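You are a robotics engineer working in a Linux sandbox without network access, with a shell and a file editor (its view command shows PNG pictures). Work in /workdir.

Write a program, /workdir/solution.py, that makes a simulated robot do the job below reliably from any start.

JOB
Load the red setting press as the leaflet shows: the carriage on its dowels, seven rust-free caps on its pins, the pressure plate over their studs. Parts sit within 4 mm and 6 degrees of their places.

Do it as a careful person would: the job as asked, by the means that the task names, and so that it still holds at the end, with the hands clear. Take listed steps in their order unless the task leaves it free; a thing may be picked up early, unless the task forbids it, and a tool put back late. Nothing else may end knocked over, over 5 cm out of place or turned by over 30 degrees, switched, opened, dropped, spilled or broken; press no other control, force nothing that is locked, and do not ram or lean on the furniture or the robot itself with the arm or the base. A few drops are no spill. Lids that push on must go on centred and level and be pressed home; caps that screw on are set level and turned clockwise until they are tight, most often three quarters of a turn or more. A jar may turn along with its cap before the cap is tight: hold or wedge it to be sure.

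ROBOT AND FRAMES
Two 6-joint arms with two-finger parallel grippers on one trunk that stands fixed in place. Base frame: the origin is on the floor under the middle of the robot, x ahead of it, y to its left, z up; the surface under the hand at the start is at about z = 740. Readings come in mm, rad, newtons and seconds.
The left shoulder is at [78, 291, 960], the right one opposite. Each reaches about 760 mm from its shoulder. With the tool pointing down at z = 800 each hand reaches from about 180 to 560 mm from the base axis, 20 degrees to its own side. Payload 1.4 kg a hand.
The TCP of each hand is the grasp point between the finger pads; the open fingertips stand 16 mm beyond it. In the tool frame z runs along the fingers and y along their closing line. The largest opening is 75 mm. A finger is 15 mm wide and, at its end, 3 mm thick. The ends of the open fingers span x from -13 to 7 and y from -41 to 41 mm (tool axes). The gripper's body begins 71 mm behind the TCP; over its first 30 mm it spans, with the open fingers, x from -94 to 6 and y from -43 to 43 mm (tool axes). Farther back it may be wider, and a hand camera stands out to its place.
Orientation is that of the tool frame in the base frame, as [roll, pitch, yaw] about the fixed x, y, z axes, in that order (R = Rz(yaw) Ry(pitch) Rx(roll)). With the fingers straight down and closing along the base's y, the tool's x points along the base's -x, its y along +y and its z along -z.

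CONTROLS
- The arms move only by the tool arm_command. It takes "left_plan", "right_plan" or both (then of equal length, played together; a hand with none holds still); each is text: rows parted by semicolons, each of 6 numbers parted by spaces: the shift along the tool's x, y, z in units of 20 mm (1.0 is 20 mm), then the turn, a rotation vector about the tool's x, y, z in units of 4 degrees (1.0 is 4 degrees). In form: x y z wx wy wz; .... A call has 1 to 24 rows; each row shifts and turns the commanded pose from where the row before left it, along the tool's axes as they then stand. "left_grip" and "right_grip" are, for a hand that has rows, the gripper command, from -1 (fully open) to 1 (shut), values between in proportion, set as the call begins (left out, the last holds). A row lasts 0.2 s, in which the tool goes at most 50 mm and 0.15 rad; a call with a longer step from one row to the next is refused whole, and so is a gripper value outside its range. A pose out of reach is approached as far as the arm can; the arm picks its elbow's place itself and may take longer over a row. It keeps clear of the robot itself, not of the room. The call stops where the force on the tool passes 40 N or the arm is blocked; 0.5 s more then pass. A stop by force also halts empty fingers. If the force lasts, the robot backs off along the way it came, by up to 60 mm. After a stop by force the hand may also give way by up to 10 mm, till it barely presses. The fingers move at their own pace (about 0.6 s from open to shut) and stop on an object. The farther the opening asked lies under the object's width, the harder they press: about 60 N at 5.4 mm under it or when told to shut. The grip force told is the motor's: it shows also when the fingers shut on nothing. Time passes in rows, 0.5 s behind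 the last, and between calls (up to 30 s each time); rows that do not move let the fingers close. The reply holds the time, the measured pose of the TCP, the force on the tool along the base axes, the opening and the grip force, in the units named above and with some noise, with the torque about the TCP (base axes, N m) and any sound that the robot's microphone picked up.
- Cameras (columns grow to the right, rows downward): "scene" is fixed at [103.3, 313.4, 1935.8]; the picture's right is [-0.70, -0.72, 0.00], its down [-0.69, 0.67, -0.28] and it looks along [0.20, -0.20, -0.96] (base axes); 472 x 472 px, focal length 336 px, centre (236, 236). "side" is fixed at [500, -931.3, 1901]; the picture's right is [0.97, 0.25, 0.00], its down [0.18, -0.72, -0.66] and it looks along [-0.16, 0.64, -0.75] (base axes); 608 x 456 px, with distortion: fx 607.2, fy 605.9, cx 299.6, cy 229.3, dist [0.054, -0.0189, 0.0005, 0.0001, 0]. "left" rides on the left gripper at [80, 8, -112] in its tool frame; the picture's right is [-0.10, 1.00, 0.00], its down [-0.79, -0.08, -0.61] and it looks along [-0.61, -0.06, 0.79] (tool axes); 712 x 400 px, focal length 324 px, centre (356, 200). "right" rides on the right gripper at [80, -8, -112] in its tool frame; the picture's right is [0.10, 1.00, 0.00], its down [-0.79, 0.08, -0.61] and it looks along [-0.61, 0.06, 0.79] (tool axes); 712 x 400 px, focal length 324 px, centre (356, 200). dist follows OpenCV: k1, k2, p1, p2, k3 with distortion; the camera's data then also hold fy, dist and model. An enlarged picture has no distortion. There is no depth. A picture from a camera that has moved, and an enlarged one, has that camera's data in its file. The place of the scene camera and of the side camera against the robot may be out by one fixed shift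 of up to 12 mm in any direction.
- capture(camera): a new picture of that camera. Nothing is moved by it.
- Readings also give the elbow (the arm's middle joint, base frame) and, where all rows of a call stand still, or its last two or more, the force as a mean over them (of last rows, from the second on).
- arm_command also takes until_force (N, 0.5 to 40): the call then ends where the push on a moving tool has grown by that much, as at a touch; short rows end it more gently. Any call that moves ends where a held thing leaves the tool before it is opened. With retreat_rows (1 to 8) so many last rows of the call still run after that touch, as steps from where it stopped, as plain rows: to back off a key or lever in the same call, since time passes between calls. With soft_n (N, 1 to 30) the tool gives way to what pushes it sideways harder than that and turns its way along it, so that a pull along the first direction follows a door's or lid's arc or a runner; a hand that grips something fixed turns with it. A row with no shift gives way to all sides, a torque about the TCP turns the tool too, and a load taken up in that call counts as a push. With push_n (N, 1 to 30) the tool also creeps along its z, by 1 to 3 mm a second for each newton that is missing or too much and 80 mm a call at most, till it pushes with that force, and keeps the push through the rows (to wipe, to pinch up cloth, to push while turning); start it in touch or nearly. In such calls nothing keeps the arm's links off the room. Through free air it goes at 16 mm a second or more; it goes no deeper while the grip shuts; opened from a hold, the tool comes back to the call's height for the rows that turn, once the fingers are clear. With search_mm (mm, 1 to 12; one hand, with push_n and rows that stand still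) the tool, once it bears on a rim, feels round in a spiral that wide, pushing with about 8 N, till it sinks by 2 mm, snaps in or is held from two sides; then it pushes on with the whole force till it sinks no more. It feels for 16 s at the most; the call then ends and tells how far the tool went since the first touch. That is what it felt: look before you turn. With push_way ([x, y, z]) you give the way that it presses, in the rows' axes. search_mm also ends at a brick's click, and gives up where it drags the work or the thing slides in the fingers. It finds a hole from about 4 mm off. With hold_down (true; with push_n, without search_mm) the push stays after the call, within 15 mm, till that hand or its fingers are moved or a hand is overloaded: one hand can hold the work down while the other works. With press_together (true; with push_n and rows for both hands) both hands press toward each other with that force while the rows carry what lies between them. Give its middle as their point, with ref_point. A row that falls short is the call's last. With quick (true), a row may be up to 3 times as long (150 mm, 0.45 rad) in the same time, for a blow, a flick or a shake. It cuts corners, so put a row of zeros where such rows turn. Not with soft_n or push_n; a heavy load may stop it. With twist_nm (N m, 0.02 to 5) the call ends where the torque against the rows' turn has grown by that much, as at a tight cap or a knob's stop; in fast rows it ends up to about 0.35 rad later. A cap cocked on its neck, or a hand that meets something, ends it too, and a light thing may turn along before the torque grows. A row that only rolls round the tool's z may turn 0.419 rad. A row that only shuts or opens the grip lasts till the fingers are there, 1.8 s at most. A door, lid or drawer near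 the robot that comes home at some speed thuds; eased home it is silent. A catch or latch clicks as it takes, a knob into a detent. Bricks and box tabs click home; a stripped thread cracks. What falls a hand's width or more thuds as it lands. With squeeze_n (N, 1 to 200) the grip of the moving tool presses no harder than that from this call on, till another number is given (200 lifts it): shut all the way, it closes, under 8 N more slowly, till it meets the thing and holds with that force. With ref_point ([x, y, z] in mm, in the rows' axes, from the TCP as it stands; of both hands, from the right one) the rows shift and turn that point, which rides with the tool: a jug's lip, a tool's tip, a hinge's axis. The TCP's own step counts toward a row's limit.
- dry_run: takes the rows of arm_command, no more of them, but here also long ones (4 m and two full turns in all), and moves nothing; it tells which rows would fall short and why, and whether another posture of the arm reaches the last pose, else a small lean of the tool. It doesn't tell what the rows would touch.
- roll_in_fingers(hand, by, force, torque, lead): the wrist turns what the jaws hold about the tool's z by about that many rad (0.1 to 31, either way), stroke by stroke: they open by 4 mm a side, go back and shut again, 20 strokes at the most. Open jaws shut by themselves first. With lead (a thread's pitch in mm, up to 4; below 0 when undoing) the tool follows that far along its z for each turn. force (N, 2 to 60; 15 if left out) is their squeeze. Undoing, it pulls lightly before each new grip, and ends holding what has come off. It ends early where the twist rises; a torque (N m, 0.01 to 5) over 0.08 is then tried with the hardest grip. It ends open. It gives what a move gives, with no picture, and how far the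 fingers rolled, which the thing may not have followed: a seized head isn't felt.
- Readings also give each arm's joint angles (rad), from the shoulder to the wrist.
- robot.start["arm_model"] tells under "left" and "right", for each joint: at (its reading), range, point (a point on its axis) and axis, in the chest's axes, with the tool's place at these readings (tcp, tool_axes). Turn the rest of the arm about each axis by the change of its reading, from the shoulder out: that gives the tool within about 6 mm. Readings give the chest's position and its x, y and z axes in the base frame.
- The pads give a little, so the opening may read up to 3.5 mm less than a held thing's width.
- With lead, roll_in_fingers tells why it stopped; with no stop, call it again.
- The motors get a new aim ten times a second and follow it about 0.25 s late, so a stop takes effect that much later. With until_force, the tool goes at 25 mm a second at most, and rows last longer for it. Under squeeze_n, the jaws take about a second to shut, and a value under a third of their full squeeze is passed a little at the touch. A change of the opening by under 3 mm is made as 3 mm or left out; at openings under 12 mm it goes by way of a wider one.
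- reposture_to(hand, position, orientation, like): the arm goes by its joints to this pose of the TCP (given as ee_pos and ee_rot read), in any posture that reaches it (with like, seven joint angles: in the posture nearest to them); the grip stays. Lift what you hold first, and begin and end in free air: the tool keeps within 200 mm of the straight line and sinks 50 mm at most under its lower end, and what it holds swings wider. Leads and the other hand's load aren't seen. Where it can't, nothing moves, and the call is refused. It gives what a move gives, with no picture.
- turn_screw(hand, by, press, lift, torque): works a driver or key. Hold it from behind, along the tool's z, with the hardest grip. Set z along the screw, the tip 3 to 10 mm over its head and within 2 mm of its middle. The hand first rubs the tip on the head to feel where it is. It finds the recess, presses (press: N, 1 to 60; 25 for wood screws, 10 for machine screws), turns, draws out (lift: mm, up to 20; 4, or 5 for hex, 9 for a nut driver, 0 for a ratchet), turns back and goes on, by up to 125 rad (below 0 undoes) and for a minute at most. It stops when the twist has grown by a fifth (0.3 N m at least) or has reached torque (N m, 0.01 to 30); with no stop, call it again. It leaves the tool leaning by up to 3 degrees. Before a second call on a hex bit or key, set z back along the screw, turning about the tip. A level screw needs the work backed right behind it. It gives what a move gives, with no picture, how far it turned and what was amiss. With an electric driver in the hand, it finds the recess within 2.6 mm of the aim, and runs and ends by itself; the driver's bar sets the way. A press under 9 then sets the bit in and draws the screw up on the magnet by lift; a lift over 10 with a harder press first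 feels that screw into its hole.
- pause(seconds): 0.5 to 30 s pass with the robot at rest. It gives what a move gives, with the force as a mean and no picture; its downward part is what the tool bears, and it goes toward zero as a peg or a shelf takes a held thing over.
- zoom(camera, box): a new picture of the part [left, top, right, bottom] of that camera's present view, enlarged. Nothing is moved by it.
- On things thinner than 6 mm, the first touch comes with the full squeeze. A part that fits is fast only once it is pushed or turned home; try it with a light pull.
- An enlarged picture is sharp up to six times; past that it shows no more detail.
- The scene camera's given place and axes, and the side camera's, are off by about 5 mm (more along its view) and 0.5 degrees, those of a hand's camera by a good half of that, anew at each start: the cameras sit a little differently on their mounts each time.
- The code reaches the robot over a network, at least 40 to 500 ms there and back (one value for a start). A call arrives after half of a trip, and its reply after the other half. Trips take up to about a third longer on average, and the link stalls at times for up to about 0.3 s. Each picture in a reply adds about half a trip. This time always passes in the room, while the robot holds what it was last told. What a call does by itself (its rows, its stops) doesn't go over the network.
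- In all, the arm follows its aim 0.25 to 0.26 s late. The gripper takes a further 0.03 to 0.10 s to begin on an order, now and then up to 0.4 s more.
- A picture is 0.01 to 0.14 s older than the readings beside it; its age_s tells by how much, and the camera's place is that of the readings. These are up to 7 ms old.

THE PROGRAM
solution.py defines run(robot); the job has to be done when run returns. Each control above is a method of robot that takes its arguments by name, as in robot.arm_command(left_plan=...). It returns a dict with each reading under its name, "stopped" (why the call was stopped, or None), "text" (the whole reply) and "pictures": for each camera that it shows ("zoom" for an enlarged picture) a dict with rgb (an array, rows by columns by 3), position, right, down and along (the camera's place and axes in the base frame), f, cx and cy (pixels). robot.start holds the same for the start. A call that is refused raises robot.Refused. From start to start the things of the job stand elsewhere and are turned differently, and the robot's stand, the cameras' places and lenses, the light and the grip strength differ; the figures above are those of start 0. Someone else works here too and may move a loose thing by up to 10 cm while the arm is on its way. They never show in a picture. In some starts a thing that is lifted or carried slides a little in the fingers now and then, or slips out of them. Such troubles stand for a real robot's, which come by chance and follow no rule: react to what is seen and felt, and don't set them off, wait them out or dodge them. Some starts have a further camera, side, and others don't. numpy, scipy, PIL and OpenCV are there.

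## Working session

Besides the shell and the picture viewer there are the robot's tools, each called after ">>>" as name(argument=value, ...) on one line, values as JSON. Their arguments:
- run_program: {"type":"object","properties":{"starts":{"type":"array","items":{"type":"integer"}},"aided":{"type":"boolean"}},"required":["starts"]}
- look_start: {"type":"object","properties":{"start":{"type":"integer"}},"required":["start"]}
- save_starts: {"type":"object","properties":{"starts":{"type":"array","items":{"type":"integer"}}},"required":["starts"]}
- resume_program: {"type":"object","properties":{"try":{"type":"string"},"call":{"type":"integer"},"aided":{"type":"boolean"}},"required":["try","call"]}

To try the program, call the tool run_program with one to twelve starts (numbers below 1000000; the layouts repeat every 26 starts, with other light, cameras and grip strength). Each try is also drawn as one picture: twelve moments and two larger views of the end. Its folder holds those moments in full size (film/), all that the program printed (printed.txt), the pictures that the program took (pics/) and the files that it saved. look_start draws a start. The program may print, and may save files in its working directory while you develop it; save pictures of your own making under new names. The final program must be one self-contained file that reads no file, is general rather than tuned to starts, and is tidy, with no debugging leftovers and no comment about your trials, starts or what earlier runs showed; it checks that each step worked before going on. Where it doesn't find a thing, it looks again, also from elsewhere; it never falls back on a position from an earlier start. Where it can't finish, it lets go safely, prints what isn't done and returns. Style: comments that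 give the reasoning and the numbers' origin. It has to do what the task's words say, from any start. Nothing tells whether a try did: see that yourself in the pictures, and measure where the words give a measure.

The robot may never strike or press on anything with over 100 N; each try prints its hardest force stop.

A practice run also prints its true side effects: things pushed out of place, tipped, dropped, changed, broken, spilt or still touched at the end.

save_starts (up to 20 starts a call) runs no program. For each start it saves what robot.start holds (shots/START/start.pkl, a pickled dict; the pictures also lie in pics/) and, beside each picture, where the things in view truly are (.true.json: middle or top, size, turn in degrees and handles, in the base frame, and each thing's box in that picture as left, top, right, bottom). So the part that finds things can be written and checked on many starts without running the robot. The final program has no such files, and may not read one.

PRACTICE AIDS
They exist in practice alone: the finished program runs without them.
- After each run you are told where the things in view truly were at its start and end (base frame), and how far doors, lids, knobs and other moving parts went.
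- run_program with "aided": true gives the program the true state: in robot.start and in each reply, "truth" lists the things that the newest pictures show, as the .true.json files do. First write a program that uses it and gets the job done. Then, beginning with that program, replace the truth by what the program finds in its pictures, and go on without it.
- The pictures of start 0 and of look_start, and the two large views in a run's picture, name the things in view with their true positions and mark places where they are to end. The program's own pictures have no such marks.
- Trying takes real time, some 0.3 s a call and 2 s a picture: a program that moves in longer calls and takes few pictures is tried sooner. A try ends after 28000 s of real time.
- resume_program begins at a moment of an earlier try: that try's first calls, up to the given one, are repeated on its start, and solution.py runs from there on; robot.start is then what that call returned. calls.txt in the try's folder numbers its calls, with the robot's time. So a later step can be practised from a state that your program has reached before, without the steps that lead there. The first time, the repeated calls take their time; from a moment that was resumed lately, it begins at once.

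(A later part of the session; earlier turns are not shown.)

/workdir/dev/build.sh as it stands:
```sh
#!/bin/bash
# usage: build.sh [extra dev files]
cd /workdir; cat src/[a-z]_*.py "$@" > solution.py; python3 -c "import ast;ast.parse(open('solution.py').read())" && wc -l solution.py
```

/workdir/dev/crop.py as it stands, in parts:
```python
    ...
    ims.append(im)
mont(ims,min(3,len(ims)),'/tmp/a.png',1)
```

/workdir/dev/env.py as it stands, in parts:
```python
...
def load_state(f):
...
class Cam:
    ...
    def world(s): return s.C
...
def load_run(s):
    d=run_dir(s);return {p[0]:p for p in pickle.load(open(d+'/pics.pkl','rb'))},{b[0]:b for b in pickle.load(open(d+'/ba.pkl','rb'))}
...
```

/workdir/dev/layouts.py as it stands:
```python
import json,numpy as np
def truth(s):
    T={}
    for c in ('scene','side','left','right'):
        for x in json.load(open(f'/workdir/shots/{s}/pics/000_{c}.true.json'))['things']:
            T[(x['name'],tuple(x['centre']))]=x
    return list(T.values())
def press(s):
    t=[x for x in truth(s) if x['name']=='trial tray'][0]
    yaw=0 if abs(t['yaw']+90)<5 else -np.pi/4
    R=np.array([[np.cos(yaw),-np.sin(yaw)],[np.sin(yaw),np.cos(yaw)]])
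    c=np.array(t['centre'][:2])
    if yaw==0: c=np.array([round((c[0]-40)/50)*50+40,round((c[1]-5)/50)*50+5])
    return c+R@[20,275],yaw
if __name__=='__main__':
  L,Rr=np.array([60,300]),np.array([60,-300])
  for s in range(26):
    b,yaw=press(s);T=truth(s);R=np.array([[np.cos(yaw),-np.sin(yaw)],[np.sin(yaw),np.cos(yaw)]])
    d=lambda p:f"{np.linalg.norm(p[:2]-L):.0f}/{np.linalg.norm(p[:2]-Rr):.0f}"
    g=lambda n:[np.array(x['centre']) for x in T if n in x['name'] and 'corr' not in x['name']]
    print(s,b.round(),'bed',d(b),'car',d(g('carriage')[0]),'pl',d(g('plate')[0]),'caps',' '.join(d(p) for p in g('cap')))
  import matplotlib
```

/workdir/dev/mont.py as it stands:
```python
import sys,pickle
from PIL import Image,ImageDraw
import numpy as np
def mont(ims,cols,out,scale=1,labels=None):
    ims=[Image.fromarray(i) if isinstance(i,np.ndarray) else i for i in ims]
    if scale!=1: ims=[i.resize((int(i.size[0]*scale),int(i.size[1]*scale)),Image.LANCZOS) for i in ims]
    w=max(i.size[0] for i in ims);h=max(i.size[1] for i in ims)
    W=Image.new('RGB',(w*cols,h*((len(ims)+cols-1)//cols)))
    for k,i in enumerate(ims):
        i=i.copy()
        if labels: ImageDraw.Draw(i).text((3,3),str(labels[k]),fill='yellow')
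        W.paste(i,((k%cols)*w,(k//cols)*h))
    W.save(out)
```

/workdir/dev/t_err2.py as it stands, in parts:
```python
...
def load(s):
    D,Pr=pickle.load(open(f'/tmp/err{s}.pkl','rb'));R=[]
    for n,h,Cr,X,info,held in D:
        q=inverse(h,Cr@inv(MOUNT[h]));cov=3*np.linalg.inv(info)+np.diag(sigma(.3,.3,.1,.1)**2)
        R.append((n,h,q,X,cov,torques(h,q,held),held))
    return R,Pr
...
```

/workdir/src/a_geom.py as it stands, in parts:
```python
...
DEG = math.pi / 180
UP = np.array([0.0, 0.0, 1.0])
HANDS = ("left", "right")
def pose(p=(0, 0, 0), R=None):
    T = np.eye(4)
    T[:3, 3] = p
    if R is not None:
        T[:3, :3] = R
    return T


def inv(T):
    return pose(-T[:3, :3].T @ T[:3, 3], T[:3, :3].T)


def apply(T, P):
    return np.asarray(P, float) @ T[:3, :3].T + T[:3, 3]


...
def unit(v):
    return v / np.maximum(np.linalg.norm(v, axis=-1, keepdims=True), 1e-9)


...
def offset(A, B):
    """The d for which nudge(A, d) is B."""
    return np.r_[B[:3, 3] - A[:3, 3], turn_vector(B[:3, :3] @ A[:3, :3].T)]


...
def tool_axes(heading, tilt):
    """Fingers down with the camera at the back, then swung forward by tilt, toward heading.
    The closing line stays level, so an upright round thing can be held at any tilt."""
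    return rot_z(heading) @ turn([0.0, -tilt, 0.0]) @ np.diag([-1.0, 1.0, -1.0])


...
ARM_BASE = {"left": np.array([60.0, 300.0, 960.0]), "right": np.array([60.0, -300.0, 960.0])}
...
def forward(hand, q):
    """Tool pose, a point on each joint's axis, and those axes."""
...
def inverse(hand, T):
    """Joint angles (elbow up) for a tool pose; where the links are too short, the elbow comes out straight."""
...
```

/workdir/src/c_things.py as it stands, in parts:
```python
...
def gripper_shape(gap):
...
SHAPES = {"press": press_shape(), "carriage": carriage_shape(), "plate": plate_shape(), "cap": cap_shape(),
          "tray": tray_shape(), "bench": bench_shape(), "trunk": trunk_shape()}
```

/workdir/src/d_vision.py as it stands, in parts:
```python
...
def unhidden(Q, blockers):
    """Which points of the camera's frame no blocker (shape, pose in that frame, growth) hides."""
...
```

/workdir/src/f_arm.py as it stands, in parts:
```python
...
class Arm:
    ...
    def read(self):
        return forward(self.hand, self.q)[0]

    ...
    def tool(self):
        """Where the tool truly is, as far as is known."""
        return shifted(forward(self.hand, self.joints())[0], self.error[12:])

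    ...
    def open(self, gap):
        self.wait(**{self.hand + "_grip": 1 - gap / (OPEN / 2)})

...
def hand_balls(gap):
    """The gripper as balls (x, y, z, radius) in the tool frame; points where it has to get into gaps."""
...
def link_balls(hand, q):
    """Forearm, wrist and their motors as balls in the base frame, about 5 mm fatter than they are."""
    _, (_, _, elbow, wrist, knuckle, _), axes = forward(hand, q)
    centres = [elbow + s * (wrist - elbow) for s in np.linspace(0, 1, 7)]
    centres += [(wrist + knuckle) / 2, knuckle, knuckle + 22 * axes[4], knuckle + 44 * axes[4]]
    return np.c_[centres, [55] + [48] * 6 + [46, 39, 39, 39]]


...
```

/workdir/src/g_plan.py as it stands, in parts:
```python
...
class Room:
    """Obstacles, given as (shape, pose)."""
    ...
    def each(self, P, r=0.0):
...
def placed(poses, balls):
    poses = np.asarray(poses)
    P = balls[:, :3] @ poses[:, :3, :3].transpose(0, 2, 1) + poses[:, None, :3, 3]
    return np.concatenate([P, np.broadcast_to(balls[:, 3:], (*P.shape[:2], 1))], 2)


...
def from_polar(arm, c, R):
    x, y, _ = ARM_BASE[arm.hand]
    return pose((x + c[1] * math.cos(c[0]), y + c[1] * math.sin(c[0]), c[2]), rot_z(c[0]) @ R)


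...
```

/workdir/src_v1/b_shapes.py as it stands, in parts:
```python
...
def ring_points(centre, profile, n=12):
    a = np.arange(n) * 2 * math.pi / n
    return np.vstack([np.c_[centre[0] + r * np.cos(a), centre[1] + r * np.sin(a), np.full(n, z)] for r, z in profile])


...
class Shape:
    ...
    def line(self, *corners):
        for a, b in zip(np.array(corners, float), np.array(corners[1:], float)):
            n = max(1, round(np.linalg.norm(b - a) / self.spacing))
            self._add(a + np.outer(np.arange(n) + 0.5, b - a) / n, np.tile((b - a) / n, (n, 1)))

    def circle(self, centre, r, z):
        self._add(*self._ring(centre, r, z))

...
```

>>> run_program(starts=[0], aided=true)

```text
start 0: the program ran to its end; ended at 28 s after 63 calls; force stops 0; side effects: none; picture: runs/020_start0/film.png
truly, at the start (base frame, mm): setting carriage middle [296.0, 318.0, 769.0], turned -109.0 degrees; blue datum cap middle [350.0, -358.0, 779.0], turned -175.0 degrees; olive trial cap middle [370.0, -148.0, 779.0], turned 73.0 degrees; bright trial cap middle [221.0, -303.0, 779.0], turned 175.0 degrees; olive trial cap middle [271.0, -67.0, 779.0], turned 29.0 degrees; bright trial cap middle [578.0, -237.0, 779.0], turned 65.0 degrees; olive trial cap middle [262.0, -403.0, 779.0], turned -65.0 degrees; bright trial cap middle [247.0, -148.0, 779.0], turned -43.0 degrees; pressure plate middle [501.0, 421.0, 758.0], turned 63.0 degrees; corroded trial cap middle [359.0, -213.0, 785.0], turned -90.0 degrees; trial tray middle [390.0, -245.0, 755.0], turned -90.0 degrees
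truly, at the end (base frame, mm): setting carriage middle [296.0, 318.0, 769.0], turned -109.0 degrees; blue datum cap middle [350.0, -358.0, 779.0], turned -175.0 degrees; olive trial cap middle [370.0, -148.0, 779.0], turned 73.0 degrees; bright trial cap middle [221.0, -303.0, 779.0], turned 175.0 degrees; olive trial cap middle [271.0, -67.0, 779.0], turned 29.0 degrees; bright trial cap middle [578.0, -237.0, 779.0], turned 65.0 degrees; olive trial cap middle [262.0, -403.0, 779.0], turned -65.0 degrees; bright trial cap middle [247.0, -148.0, 779.0], turned -43.0 degrees; pressure plate middle [501.0, 421.0, 758.0], turned 63.0 degrees; laundry crate middle [400.0, -695.0, 775.0], turned -90.0 degrees; corroded trial cap middle [359.0, -213.0, 785.0], turned -90.0 degrees; trial tray middle [390.0, -245.0, 755.0], turned -90.0 degrees
[-2.  -0.6  0.7 -0.  -0.   0. ]
800 -20 0 right hand would fall short: row 23, 24 (row 23: the arm would meet the robot's body; short by 11.0 mm and 0.0 rad; no clear posture reaches the last pose from here)
800 25 -50 right hand would fall short: row 16, 17, 18, 19, 20, 21, 22, 23, 24 (row 16: the arm would meet the robot's body; short by 9.0 mm and 0.0 rad; no clear posture reaches the last pose from here)
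880 -20 -100 right hand would fall short: row 22, 23, 24 (row 22: the arm would meet the robot's body; short by 10.0 mm and 0.0 rad; no clear posture reaches the last pose from here; it does with the tool turned by [0.087, 0.489, 0.175] rad about the base axes)
880 50 50 right hand would fall short: row 22, 23, 24 (row 22: the arm would meet the robot's body; short by 10.0 mm and 0.0 rad; no clear posture reaches the last pose from here)
1000 0 100 right hand would fall short: row 21, 22, 23, 24 (row 21: joint 4 at its end (1 is at the shoulder); short by 7.0 mm and 0.0 rad; no clear posture reaches the last pose from here; it does with the tool turned by [0.052, -0.262, 0.0] rad about the base axes)
```

```bash
cd /workdir && cat > /tmp/t3.py <<'E'
exec(open('/workdir/dev/env.py').read())
import re
class A: hand='right'
for z,tilt,head,t in pickle.load(open('/workdir/runs/020_start0/dry.pkl','rb')):
    m=re.search(r'\(row (\d+): ([^;]*);',t)
    if not m: print(z,tilt,head,t[:40]);continue
    rad=330-10*(int(m[1])-1);T=from_polar(A,(0,rad,z),tool_axes(head*DEG,tilt*DEG));q=inverse('right',T)
    hb=placed([T],hand_balls(75))[0];lb=link_balls('right',q);allb=np.vstack([hb,lb[5:]])
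    col=np.hypot(*(allb[:,:2]-ARM_BASE['right'][:2]).T)-allb[:,3]
    _,pts,_=forward('right',q);a,b=pts[1],pts[2];s=np.clip((hb[:,:3]-a)@(b-a)/264**2,0,1);up=np.linalg.norm(hb[:,:3]-a-s[:,None]*(b-a),axis=1)-hb[:,3]
    brd=Room([(SHAPES['trunk'],np.eye(4))]).each(hb[:,:3],hb[:,3]).min()
    print(z,tilt,head,'rad',rad,m[2][-14:],np.round(q/DEG).astype(int),'col %.0f z%.0f up %.0f board %.0f'%(col.min(),allb[col.argmin(),2],up.min(),brd))
E
python3 /tmp/t3.py
```

```text
800 -20 0 rad 110 e robot's body [  0  15 143  42   0   0] col 44 z941 up 27 board 18
800 -20 50 rad 140 e robot's body [ 20  15 142  40 -10 -28] col 93 z941 up 79 board 19
800 -20 -50 rad 140 e robot's body [-20  15 142  40  10  28] col 93 z941 up 79 board 19
800 -20 100 rad 180 e robot's body [ 31   8 151  28 -19 -68] col 112 z857 up 137 board 15
800 -20 -100 rad 180 e robot's body [-31   8 151  28  19  68] col 112 z857 up 137 board 15
800 0 0 rad 150 e robot's body [  0   0 150  30   0   0] col 38 z918 up 35 board 23
800 0 50 rad 150 e robot's body [ 11  -2 153  30   0 -39] col 90 z918 up 86 board 15
800 0 -50 rad 150 e robot's body [-11  -2 153  30   0  39] col 90 z918 up 86 board 15
800 0 100 rad 170 e robot's body [ 15  -6 156  30   0 -85] col 91 z1071 up 117 board 8
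800 0 -100 rad 170 e robot's body [-15  -6 156  30   0  85] col 91 z1071 up 117 board 8
800 25 0 rad 220 e robot's body [  0  -7 158   4   0   0] col 66 z870 up 90 board -15
800 25 50 rad 180 e robot's body [ -8 -12 160  18  21 -56] col 67 z1071 up 115 board -9
800 25 -50 rad 180 e robot's body [  8 -12 160  18 -21  56] col 67 z1071 up 115 board -9
800 25 100 rad 160 e robot's body [ -10   -3  153   40   23 -112] col 92 z886 up 103 board 10
800 25 -100 rad 160 e robot's body [ 10  -3 153  40 -23 112] col 92 z886 up 103 board 10
800 50 0 rad 260 e robot's body [  0  -1 174 -43   0   0] col 41 z1028 up 129 board 8
800 50 50 rad 200 e robot's body [-29  -4 164   7  49 -73] col 68 z1048 up 112 board -0
800 50 -50 rad 220 e robot's body [ 26  -1 162   3 -48  69] col 82 z1047 up 130 board 20
800 50 100 rad 330  the shoulder) [ -16   41  100   66   44 -127] col 264 z913 up 219 board 30
800 50 -100 rad 330  the shoulder) [ 16  41 100  66 -44 127] col 264 z913 up 219 board 30
880 -20 0 rad 110 e robot's body [  0   0 136  64   0   0] col 44 z1021 up 24 board 18
880 -20 50 every row is in reach
880 -20 -50 every row is in reach
880 -20 100 rad 120 e robot's body [ 43 -20 150  60 -17 -55] col 53 z942 up 43 board -3
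880 -20 -100 rad 120 e robot's body [-43 -20 150  60  17  55] col 53 z942 up 43 board -3
880 0 0 rad 150 e robot's body [  0 -13 139  54   0   0] col 38 z998 up 25 board 30
880 0 50 rad 100 e robot's body [ 15 -29 149  60   0 -35] col 44 z1132 up 45 board -6
880 0 -50 rad 100 e robot's body [-15 -29 149  60   0  35] col 44 z1132 up 45 board -6
880 0 100 rad 120 e robot's body [ 21 -33 151  62   0 -79] col 32 z1130 up 37 board -2
880 0 -100 rad 130 e robot's body [-20 -30 150  61   0  80] col 41 z1131 up 46 board 5
880 25 0 rad 210 e robot's body [  0 -24 148  32   0   0] col 56 z950 up 37 board 30
880 25 50 rad 120 e robot's body [-13 -44 154  58  22 -61] col -2 z1127 up 39 board 4
880 25 -50 rad 120 e robot's body [ 13 -44 154  58 -22  61] col -2 z1127 up 39 board 4
880 25 100 rad 130 e robot's body [ -12  -24  146   68   23 -114] col 63 z960 up 44 board 6
880 25 -100 rad 120 e robot's body [ 13 -27 148  70 -23 115] col 53 z960 up 35 board -2
880 50 0 rad 200 e robot's body [  0 -59 169  20   0   0] col -45 z1073 up 53 board -6
880 50 50 rad 120 e robot's body [ -53  -32  157   70   48 -110] col 27 z1107 up 37 board -6
880 50 -50 rad 120 e robot's body [ 53 -32 157  70 -48 110] col 27 z1107 up 37 board -6
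880 50 100 rad 330  the shoulder) [ -16   32   94   81   44 -127] col 264 z993 up 193 board 30
880 50 -100 rad 330  the shoulder) [ 16  32  94  81 -44 127] col 264 z993 up 193 board 30
1000 -20 0 rad 330  the shoulder) [  0  46  42 112   0   0] col 264 z1141 up 53 board 30
1000 -20 50 rad 330  the shoulder) [ 11  35  61 100 -12 -37] col 280 z1141 up 129 board 30
1000 -20 -50 rad 330  the shoulder) [-11  35  61 100  12  37] col 280 z1141 up 129 board 30
1000 -20 100 rad 140  the shoulder) [ 38 -23 124  89 -18 -60] col 73 z1057 up 84 board 30
1000 -20 -100 rad 140  the shoulder) [-38 -23 124  89  18  60] col 73 z1057 up 84 board 30
1000 0 0 every row is in reach
1000 0 50 rad 100  the shoulder) [ 15 -30 122  88   0 -35] col 44 z1231 up 54 board 30
1000 0 -50 rad 100  the shoulder) [-15 -30 122  88   0  35] col 44 z1231 up 54 board 30
1000 0 100 rad 130  the shoulder) [ 20 -31 122  89   0 -80] col 41 z1231 up 74 board 30
1000 0 -100 rad 130  the shoulder) [-20 -31 122  89   0  80] col 41 z1231 up 74 board 30
1000 25 0 every row is in reach
1000 25 50 every row is in reach
1000 25 -50 every row is in reach
1000 25 100 rad 330  the shoulder) [  -5   16   81   90   24 -107] col 256 z1238 up 194 board 30
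1000 25 -100 rad 330  the shoulder) [  5  16  81  90 -24 107] col 256 z1238 up 194 board 30
1000 50 0 rad 190 e robot's body [  0 -57 141  46   0   0] col -43 z1174 up 29 board 30
1000 50 50 rad 140  the shoulder) [-45 -36 130  91  50 -97] col 25 z1208 up 72 board 30
1000 50 -50 rad 140  the shoulder) [ 45 -36 130  91 -50  97] col 25 z1208 up 72 board 30
1000 50 100 rad 330  the shoulder) [ -16   28   73  106   44 -127] col 264 z1113 up 153 board 30
1000 50 -100 rad 330  the shoulder) [ 16  28  73 106 -44 127] col 264 z1113 up 153 board 30
```

```bash
cd /workdir && cat > /tmp/t3.py <<'E'
exec(open('/workdir/dev/env.py').read())
def own(hand,T,gap):
    q=inverse(hand,T);hb=placed([T],hand_balls(gap))[0]
    _,pts,_=forward(hand,q);a,b=pts[1],pts[2];s=np.clip((hb[:,:3]-a)@(b-a)/264**2,0,1);up=np.linalg.norm(hb[:,:3]-a-s[:,None]*(b-a),axis=1)-hb[:,3]
    a,b=pts[0]-90*UP,pts[0];s=np.clip((hb[:,:3]-a)@(b-a)/90**2,0,1);col=np.linalg.norm(hb[:,:3]-a-s[:,None]*(b-a),axis=1)-hb[:,3]
    brd=Room([(SHAPES['trunk'],np.eye(4))]).each(hb[:,:3],hb[:,3]).min()
    return np.round([up.min(),col.min(),brd])
for f in (468,536):
    j,st=load_state(f'/workdir/runs/017_start173/state{f}.pkl')
    hand,balls,A,B=st['way'];arm=[a for a in j.world.arms if a.hand==hand][0]
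    print(own(hand,arm.read(),24),own(hand,arm.tool(),24),own(hand,B,24),arm.error[:6]/DEG)
P,B=load_run(173)
for n in (149,150,151):
    h,T,g=B[n][5][1];print(n,T[:3,3],own(h,T,24))
# largest wrist pitch met in the runs
for s in (159,161,166,172,173):
    P,B=load_run(s);print(s,[np.round(np.sort([inverse(h,T)[3]/DEG for b in B.values() for h,T,g in b[5] if h==hh])[-4:]) for hh in HANDS])
E
python3 /tmp/t3.py
```

```text
[35. 55. 30.] [40. 60. 30.] [102. 120.  30.] [ 0.48  0.3  -1.08 -0.26 -0.56 -0.95]
[36. 55. 30.] [40. 60. 30.] [105. 123.  30.] [ 0.48  0.29 -1.08 -0.26 -0.56 -0.95]
149 [  75.44 -507.72  855.68] [ 99. 158.  30.]
150 [  64.3  -470.63  851.71] [59. 85. 14.]
151 [  63.04 -471.5   822.7 ] [61. 81. 15.]
159 [array([71., 71., 71., 79.]), array([71., 71., 77., 79.])]
161 [array([71., 71., 74., 80.]), array([72., 72., 72., 72.])]Traceback (most recent call last):
  File "/tmp/t3.py", line 17, in <module>
    P,B=load_run(s);print(s,[np.round(np.sort([inverse(h,T)[3]/DEG for b in B.values() for h,T,g in b[5] if h==hh])[-4:]) for hh in HANDS])
        ~~~~~~~~^^^
  File "<string>", line 28, in load_run
FileNotFoundError: [Errno 2] No such file or directory: '/workdir/runs/019_start166/pics.pkl'
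```

```bash
cd /workdir && cat > /tmp/x_t.py <<'E'
def run(robot):
    np.set_printoptions(precision=1,suppress=True,linewidth=200)
    rd=lambda r: pose(r['right_ee_pos'],Rotation.from_euler('xyz',r['right_ee_rot']).as_matrix())
    at=rd(robot.start)
    def show(name,r):
        nonlocal at
        d=offset(at,rd(r));at=rd(r)
        print(name,d[:3],d[3:]/DEG,r['stopped'],[l for l in r['text'].split('\n') if not l.startswith(('left_','right_','chest','ee_pos'))],[k for k in r if not k.startswith(('left_','right_','chest'))])
    show('in',robot.arm_command(right_plan='1 0 0 0 0 0;1 0 0 0 0 0;0 0 0 0 0 0'))
    show('out',robot.arm_command(right_plan='-1 0 0 0 0 0;0 0 0 0 0 0'))
    show('in,out',robot.arm_command(right_plan='1 0 0 0 0 0;1 0 0 0 0 0;1 0 0 0 0 0;-1 0 0 0 0 0;-1 0 0 0 0 0;0 0 0 0 0 0'))
    r=robot.pause(seconds=0.5);show('pause',r)
    show('repost',robot.reposture_to(hand='right',position=r['right_ee_pos'],orientation=r['right_ee_rot'],like=r['right_joint angles']))
    show('out',robot.arm_command(right_plan='-1 0 0 0 0 0;0 0 0 0 0 0'))
    r=robot.pause(seconds=0.5)
    show('repost',robot.reposture_to(hand='right',position=r['right_ee_pos'],orientation=r['right_ee_rot'],like=r['right_joint angles']))
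E
dev/build.sh /tmp/x_t.py
```

```text
1747 solution.py
```

>>> resume_program(try="017_start173", call=413)

```text
start 173: the program ran to its end; ended at 838 s after 8 calls; force stops 0; side effects: none; picture: runs/021_start173/film.png
truly, at the start (base frame, mm): setting carriage middle [614.0, 40.0, 769.0], turned 41.0 degrees; blue datum cap middle [333.0, -663.0, 779.0], turned -61.0 degrees; olive trial cap middle [322.0, -123.0, 779.0], turned -28.0 degrees; bright trial cap middle [223.0, -279.0, 779.0], turned -164.0 degrees; olive trial cap middle [462.0, -596.0, 779.0], turned -75.0 degrees; bright trial cap middle [146.0, -515.0, 779.0], turned -179.0 degrees; olive trial cap middle [212.0, -593.0, 779.0], turned -12.0 degrees; bright trial cap middle [60.0, -469.0, 779.0], turned 57.0 degrees; pressure plate middle [737.0, -101.0, 758.0], turned 124.0 degrees; corroded trial cap middle [244.0, -405.0, 785.0], turned -135.0 degrees; trial tray middle [244.0, -449.0, 755.0], turned -135.0 degrees; laundry crate middle [-67.0, -774.0, 775.0], turned -135.0 degrees; two-way radio middle [403.0, -856.0, 832.0], turned -150.0 degrees
truly, at the end (base frame, mm): setting carriage middle [450.0, -265.0, 803.0], turned -135.0 degrees; blue datum cap middle [448.0, -265.0, 826.0], turned -9.0 degrees; olive trial cap middle [436.0, -217.0, 826.0], turned -113.0 degrees; bright trial cap middle [223.0, -279.0, 779.0], turned -164.0 degrees; olive trial cap middle [496.0, -278.0, 826.0], turned -30.0 degrees; bright trial cap middle [461.0, -312.0, 826.0], turned 147.0 degrees; olive trial cap middle [413.0, -299.0, 826.0], turned -27.0 degrees; pressure plate middle [737.0, -101.0, 758.0], turned 124.0 degrees; corroded trial cap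 middle [244.0, -405.0, 785.0], turned -135.0 degrees; trial tray middle [244.0, -449.0, 755.0], turned -135.0 degrees
in [0. 0. 0.] [0. 0. 0.] None ['clock: 830.7', "right hand out of reach, approached as far as the arm can: row 1 (row 1: the arm would meet the robot's body; short by 19.0 mm and 0.0 rad)", "right joints allow a turn about the tool's z of: [2.269, -2.269]"] ['stopped', 'text', 'clock', 'right hand out of reach, approached as far as the arm can', "right joints allow a turn about the tool's z of", 'pictures']
out [19.2  2.   1.8] [ 0.   0.  -0.2] None ['clock: 831.7', "right joints allow a turn about the tool's z of: [2.094, -2.269]"] ['stopped', 'text', 'clock', "right joints allow a turn about the tool's z of", 'pictures']
in,out [-18.5  -1.9  -3.4] [-0.  -0.   0.1] None ['clock: 832.7', "right hand out of reach, approached as far as the arm can: row 2 (row 2: the arm would meet the robot's body; short by 20.0 mm and 0.0 rad)", "right joints allow a turn about the tool's z of: [2.269, -2.269]"] ['stopped', 'text', 'clock', 'right hand out of reach, approached as far as the arm can', "right joints allow a turn about the tool's z of", 'pictures']
pause [0. 0. 0.] [0. 0. 0.] None ['clock: 833.9'] ['stopped', 'text', 'clock', 'pictures']
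repost [-0.1  0.1  0. ] [-0.   0.1  0. ] None ['clock: 834.7'] ['stopped', 'text', 'clock', 'pictures']
out [19.4  2.2  1.2] [-0.   0.  -0.1] None ['clock: 835.7', "right joints allow a turn about the tool's z of: [2.094, -2.269]"] ['stopped', 'text', 'clock', "right joints allow a turn about the tool's z of", 'pictures']
repost [-0.1  0.2  0.1] [0. 0. 0.] None ['clock: 837.6'] ['stopped', 'text', 'clock', 'pictures']
```

```bash
cd /workdir && cat > /tmp/t4.py <<'E'
exec(open('/workdir/dev/env.py').read())
rows=[]
for d in sorted(glob.glob('/workdir/runs/01[5-7]_start*')):
    try: P,B=load_run(d.split('/')[-1])
    except Exception: continue
    for n,b in B.items():
        caps=[c for c in b[4] if c[0]=='cap' and not c[2] and not c[3]]
        if not caps: continue
        im=cv2.GaussianBlur(cv2.imdecode(P[n][2],1)[...,::-1].astype(np.float32),(0,0),.7);view=inv(b[3])
        for k,col,_,_,X,sc in caps:
            bl=[(SHAPES[kk],view@T,1.0) for kk,T in b[6] if np.linalg.norm((view@T-X)[:3,3])>12]+[(gripper_shape(round(g)),view@T,2.5) for h,T,g in b[5]]
            profile = [(18.6, 18), (18.6, 28), (18.6, 38), (18.6, 48), (17.3, 55), (13.5, 60.6)]
            Pp = ring_points((0, 0), profile, 24);normals = unit(Pp - np.minimum(Pp[:, 2:], 47) * UP) @ X[:3, :3].T;Q = apply(X, Pp)
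            u=b[2]+b[1]*Q[:,:2]/Q[:,2:];ok=((unit(Q) * normals).sum(1) < -0.3)&(u>3).all(1)&(u<np.array(im.shape[1::-1])-3).all(1)&unhidden(Q,bl)
            if ok.sum()<8: continue
            u=u[ok].astype(int);rows.append((col,*(np.median(im[u[:,1],u[:,0]],0)+1),P[n][1]!='fixed',d[-3:],n))
pickle.dump(rows,open('/tmp/col.pkl','wb'))
im=np.full((700,1400,3),255,np.uint8);C=dict(blue=(255,0,0),olive=(0,140,0),bright=(0,0,0),rusty=(0,90,255))
for col,r,g,b,h,s,n in rows:
    if col not in C: continue
    cv2.circle(im,(int((r/g-.5)*400),int(700-(b/g-.4)*350)),2 if h else 4,C[col],-1 if h else 1)
    cv2.circle(im,(int(700+g*3),int(700-(b/g-.4)*350)),2 if h else 4,C[col],-1 if h else 1)
for v in np.arange(.6,2.3,.2):
    cv2.putText(im,f'{v:.1f}',(int((v-.5)*400),695),0,.4,(0,0,0));cv2.putText(im,f'{v:.1f}',(0,int(700-(v-.4)*350)),0,.4,(0,0,0))
for g in range(0,230,25): cv2.putText(im,str(g),(700+g*3,680),0,.4,(0,0,0))
cv2.line(im,(700,int(700-.7*350)),(1300,int(700-.2*350)),(200,0,200));cv2.line(im,(320,0),(320,700),(200,0,200))
cv2.imwrite('/tmp/a.png',im);print(len(rows))
E
python3 /tmp/t4.py
```

```text
1188
```

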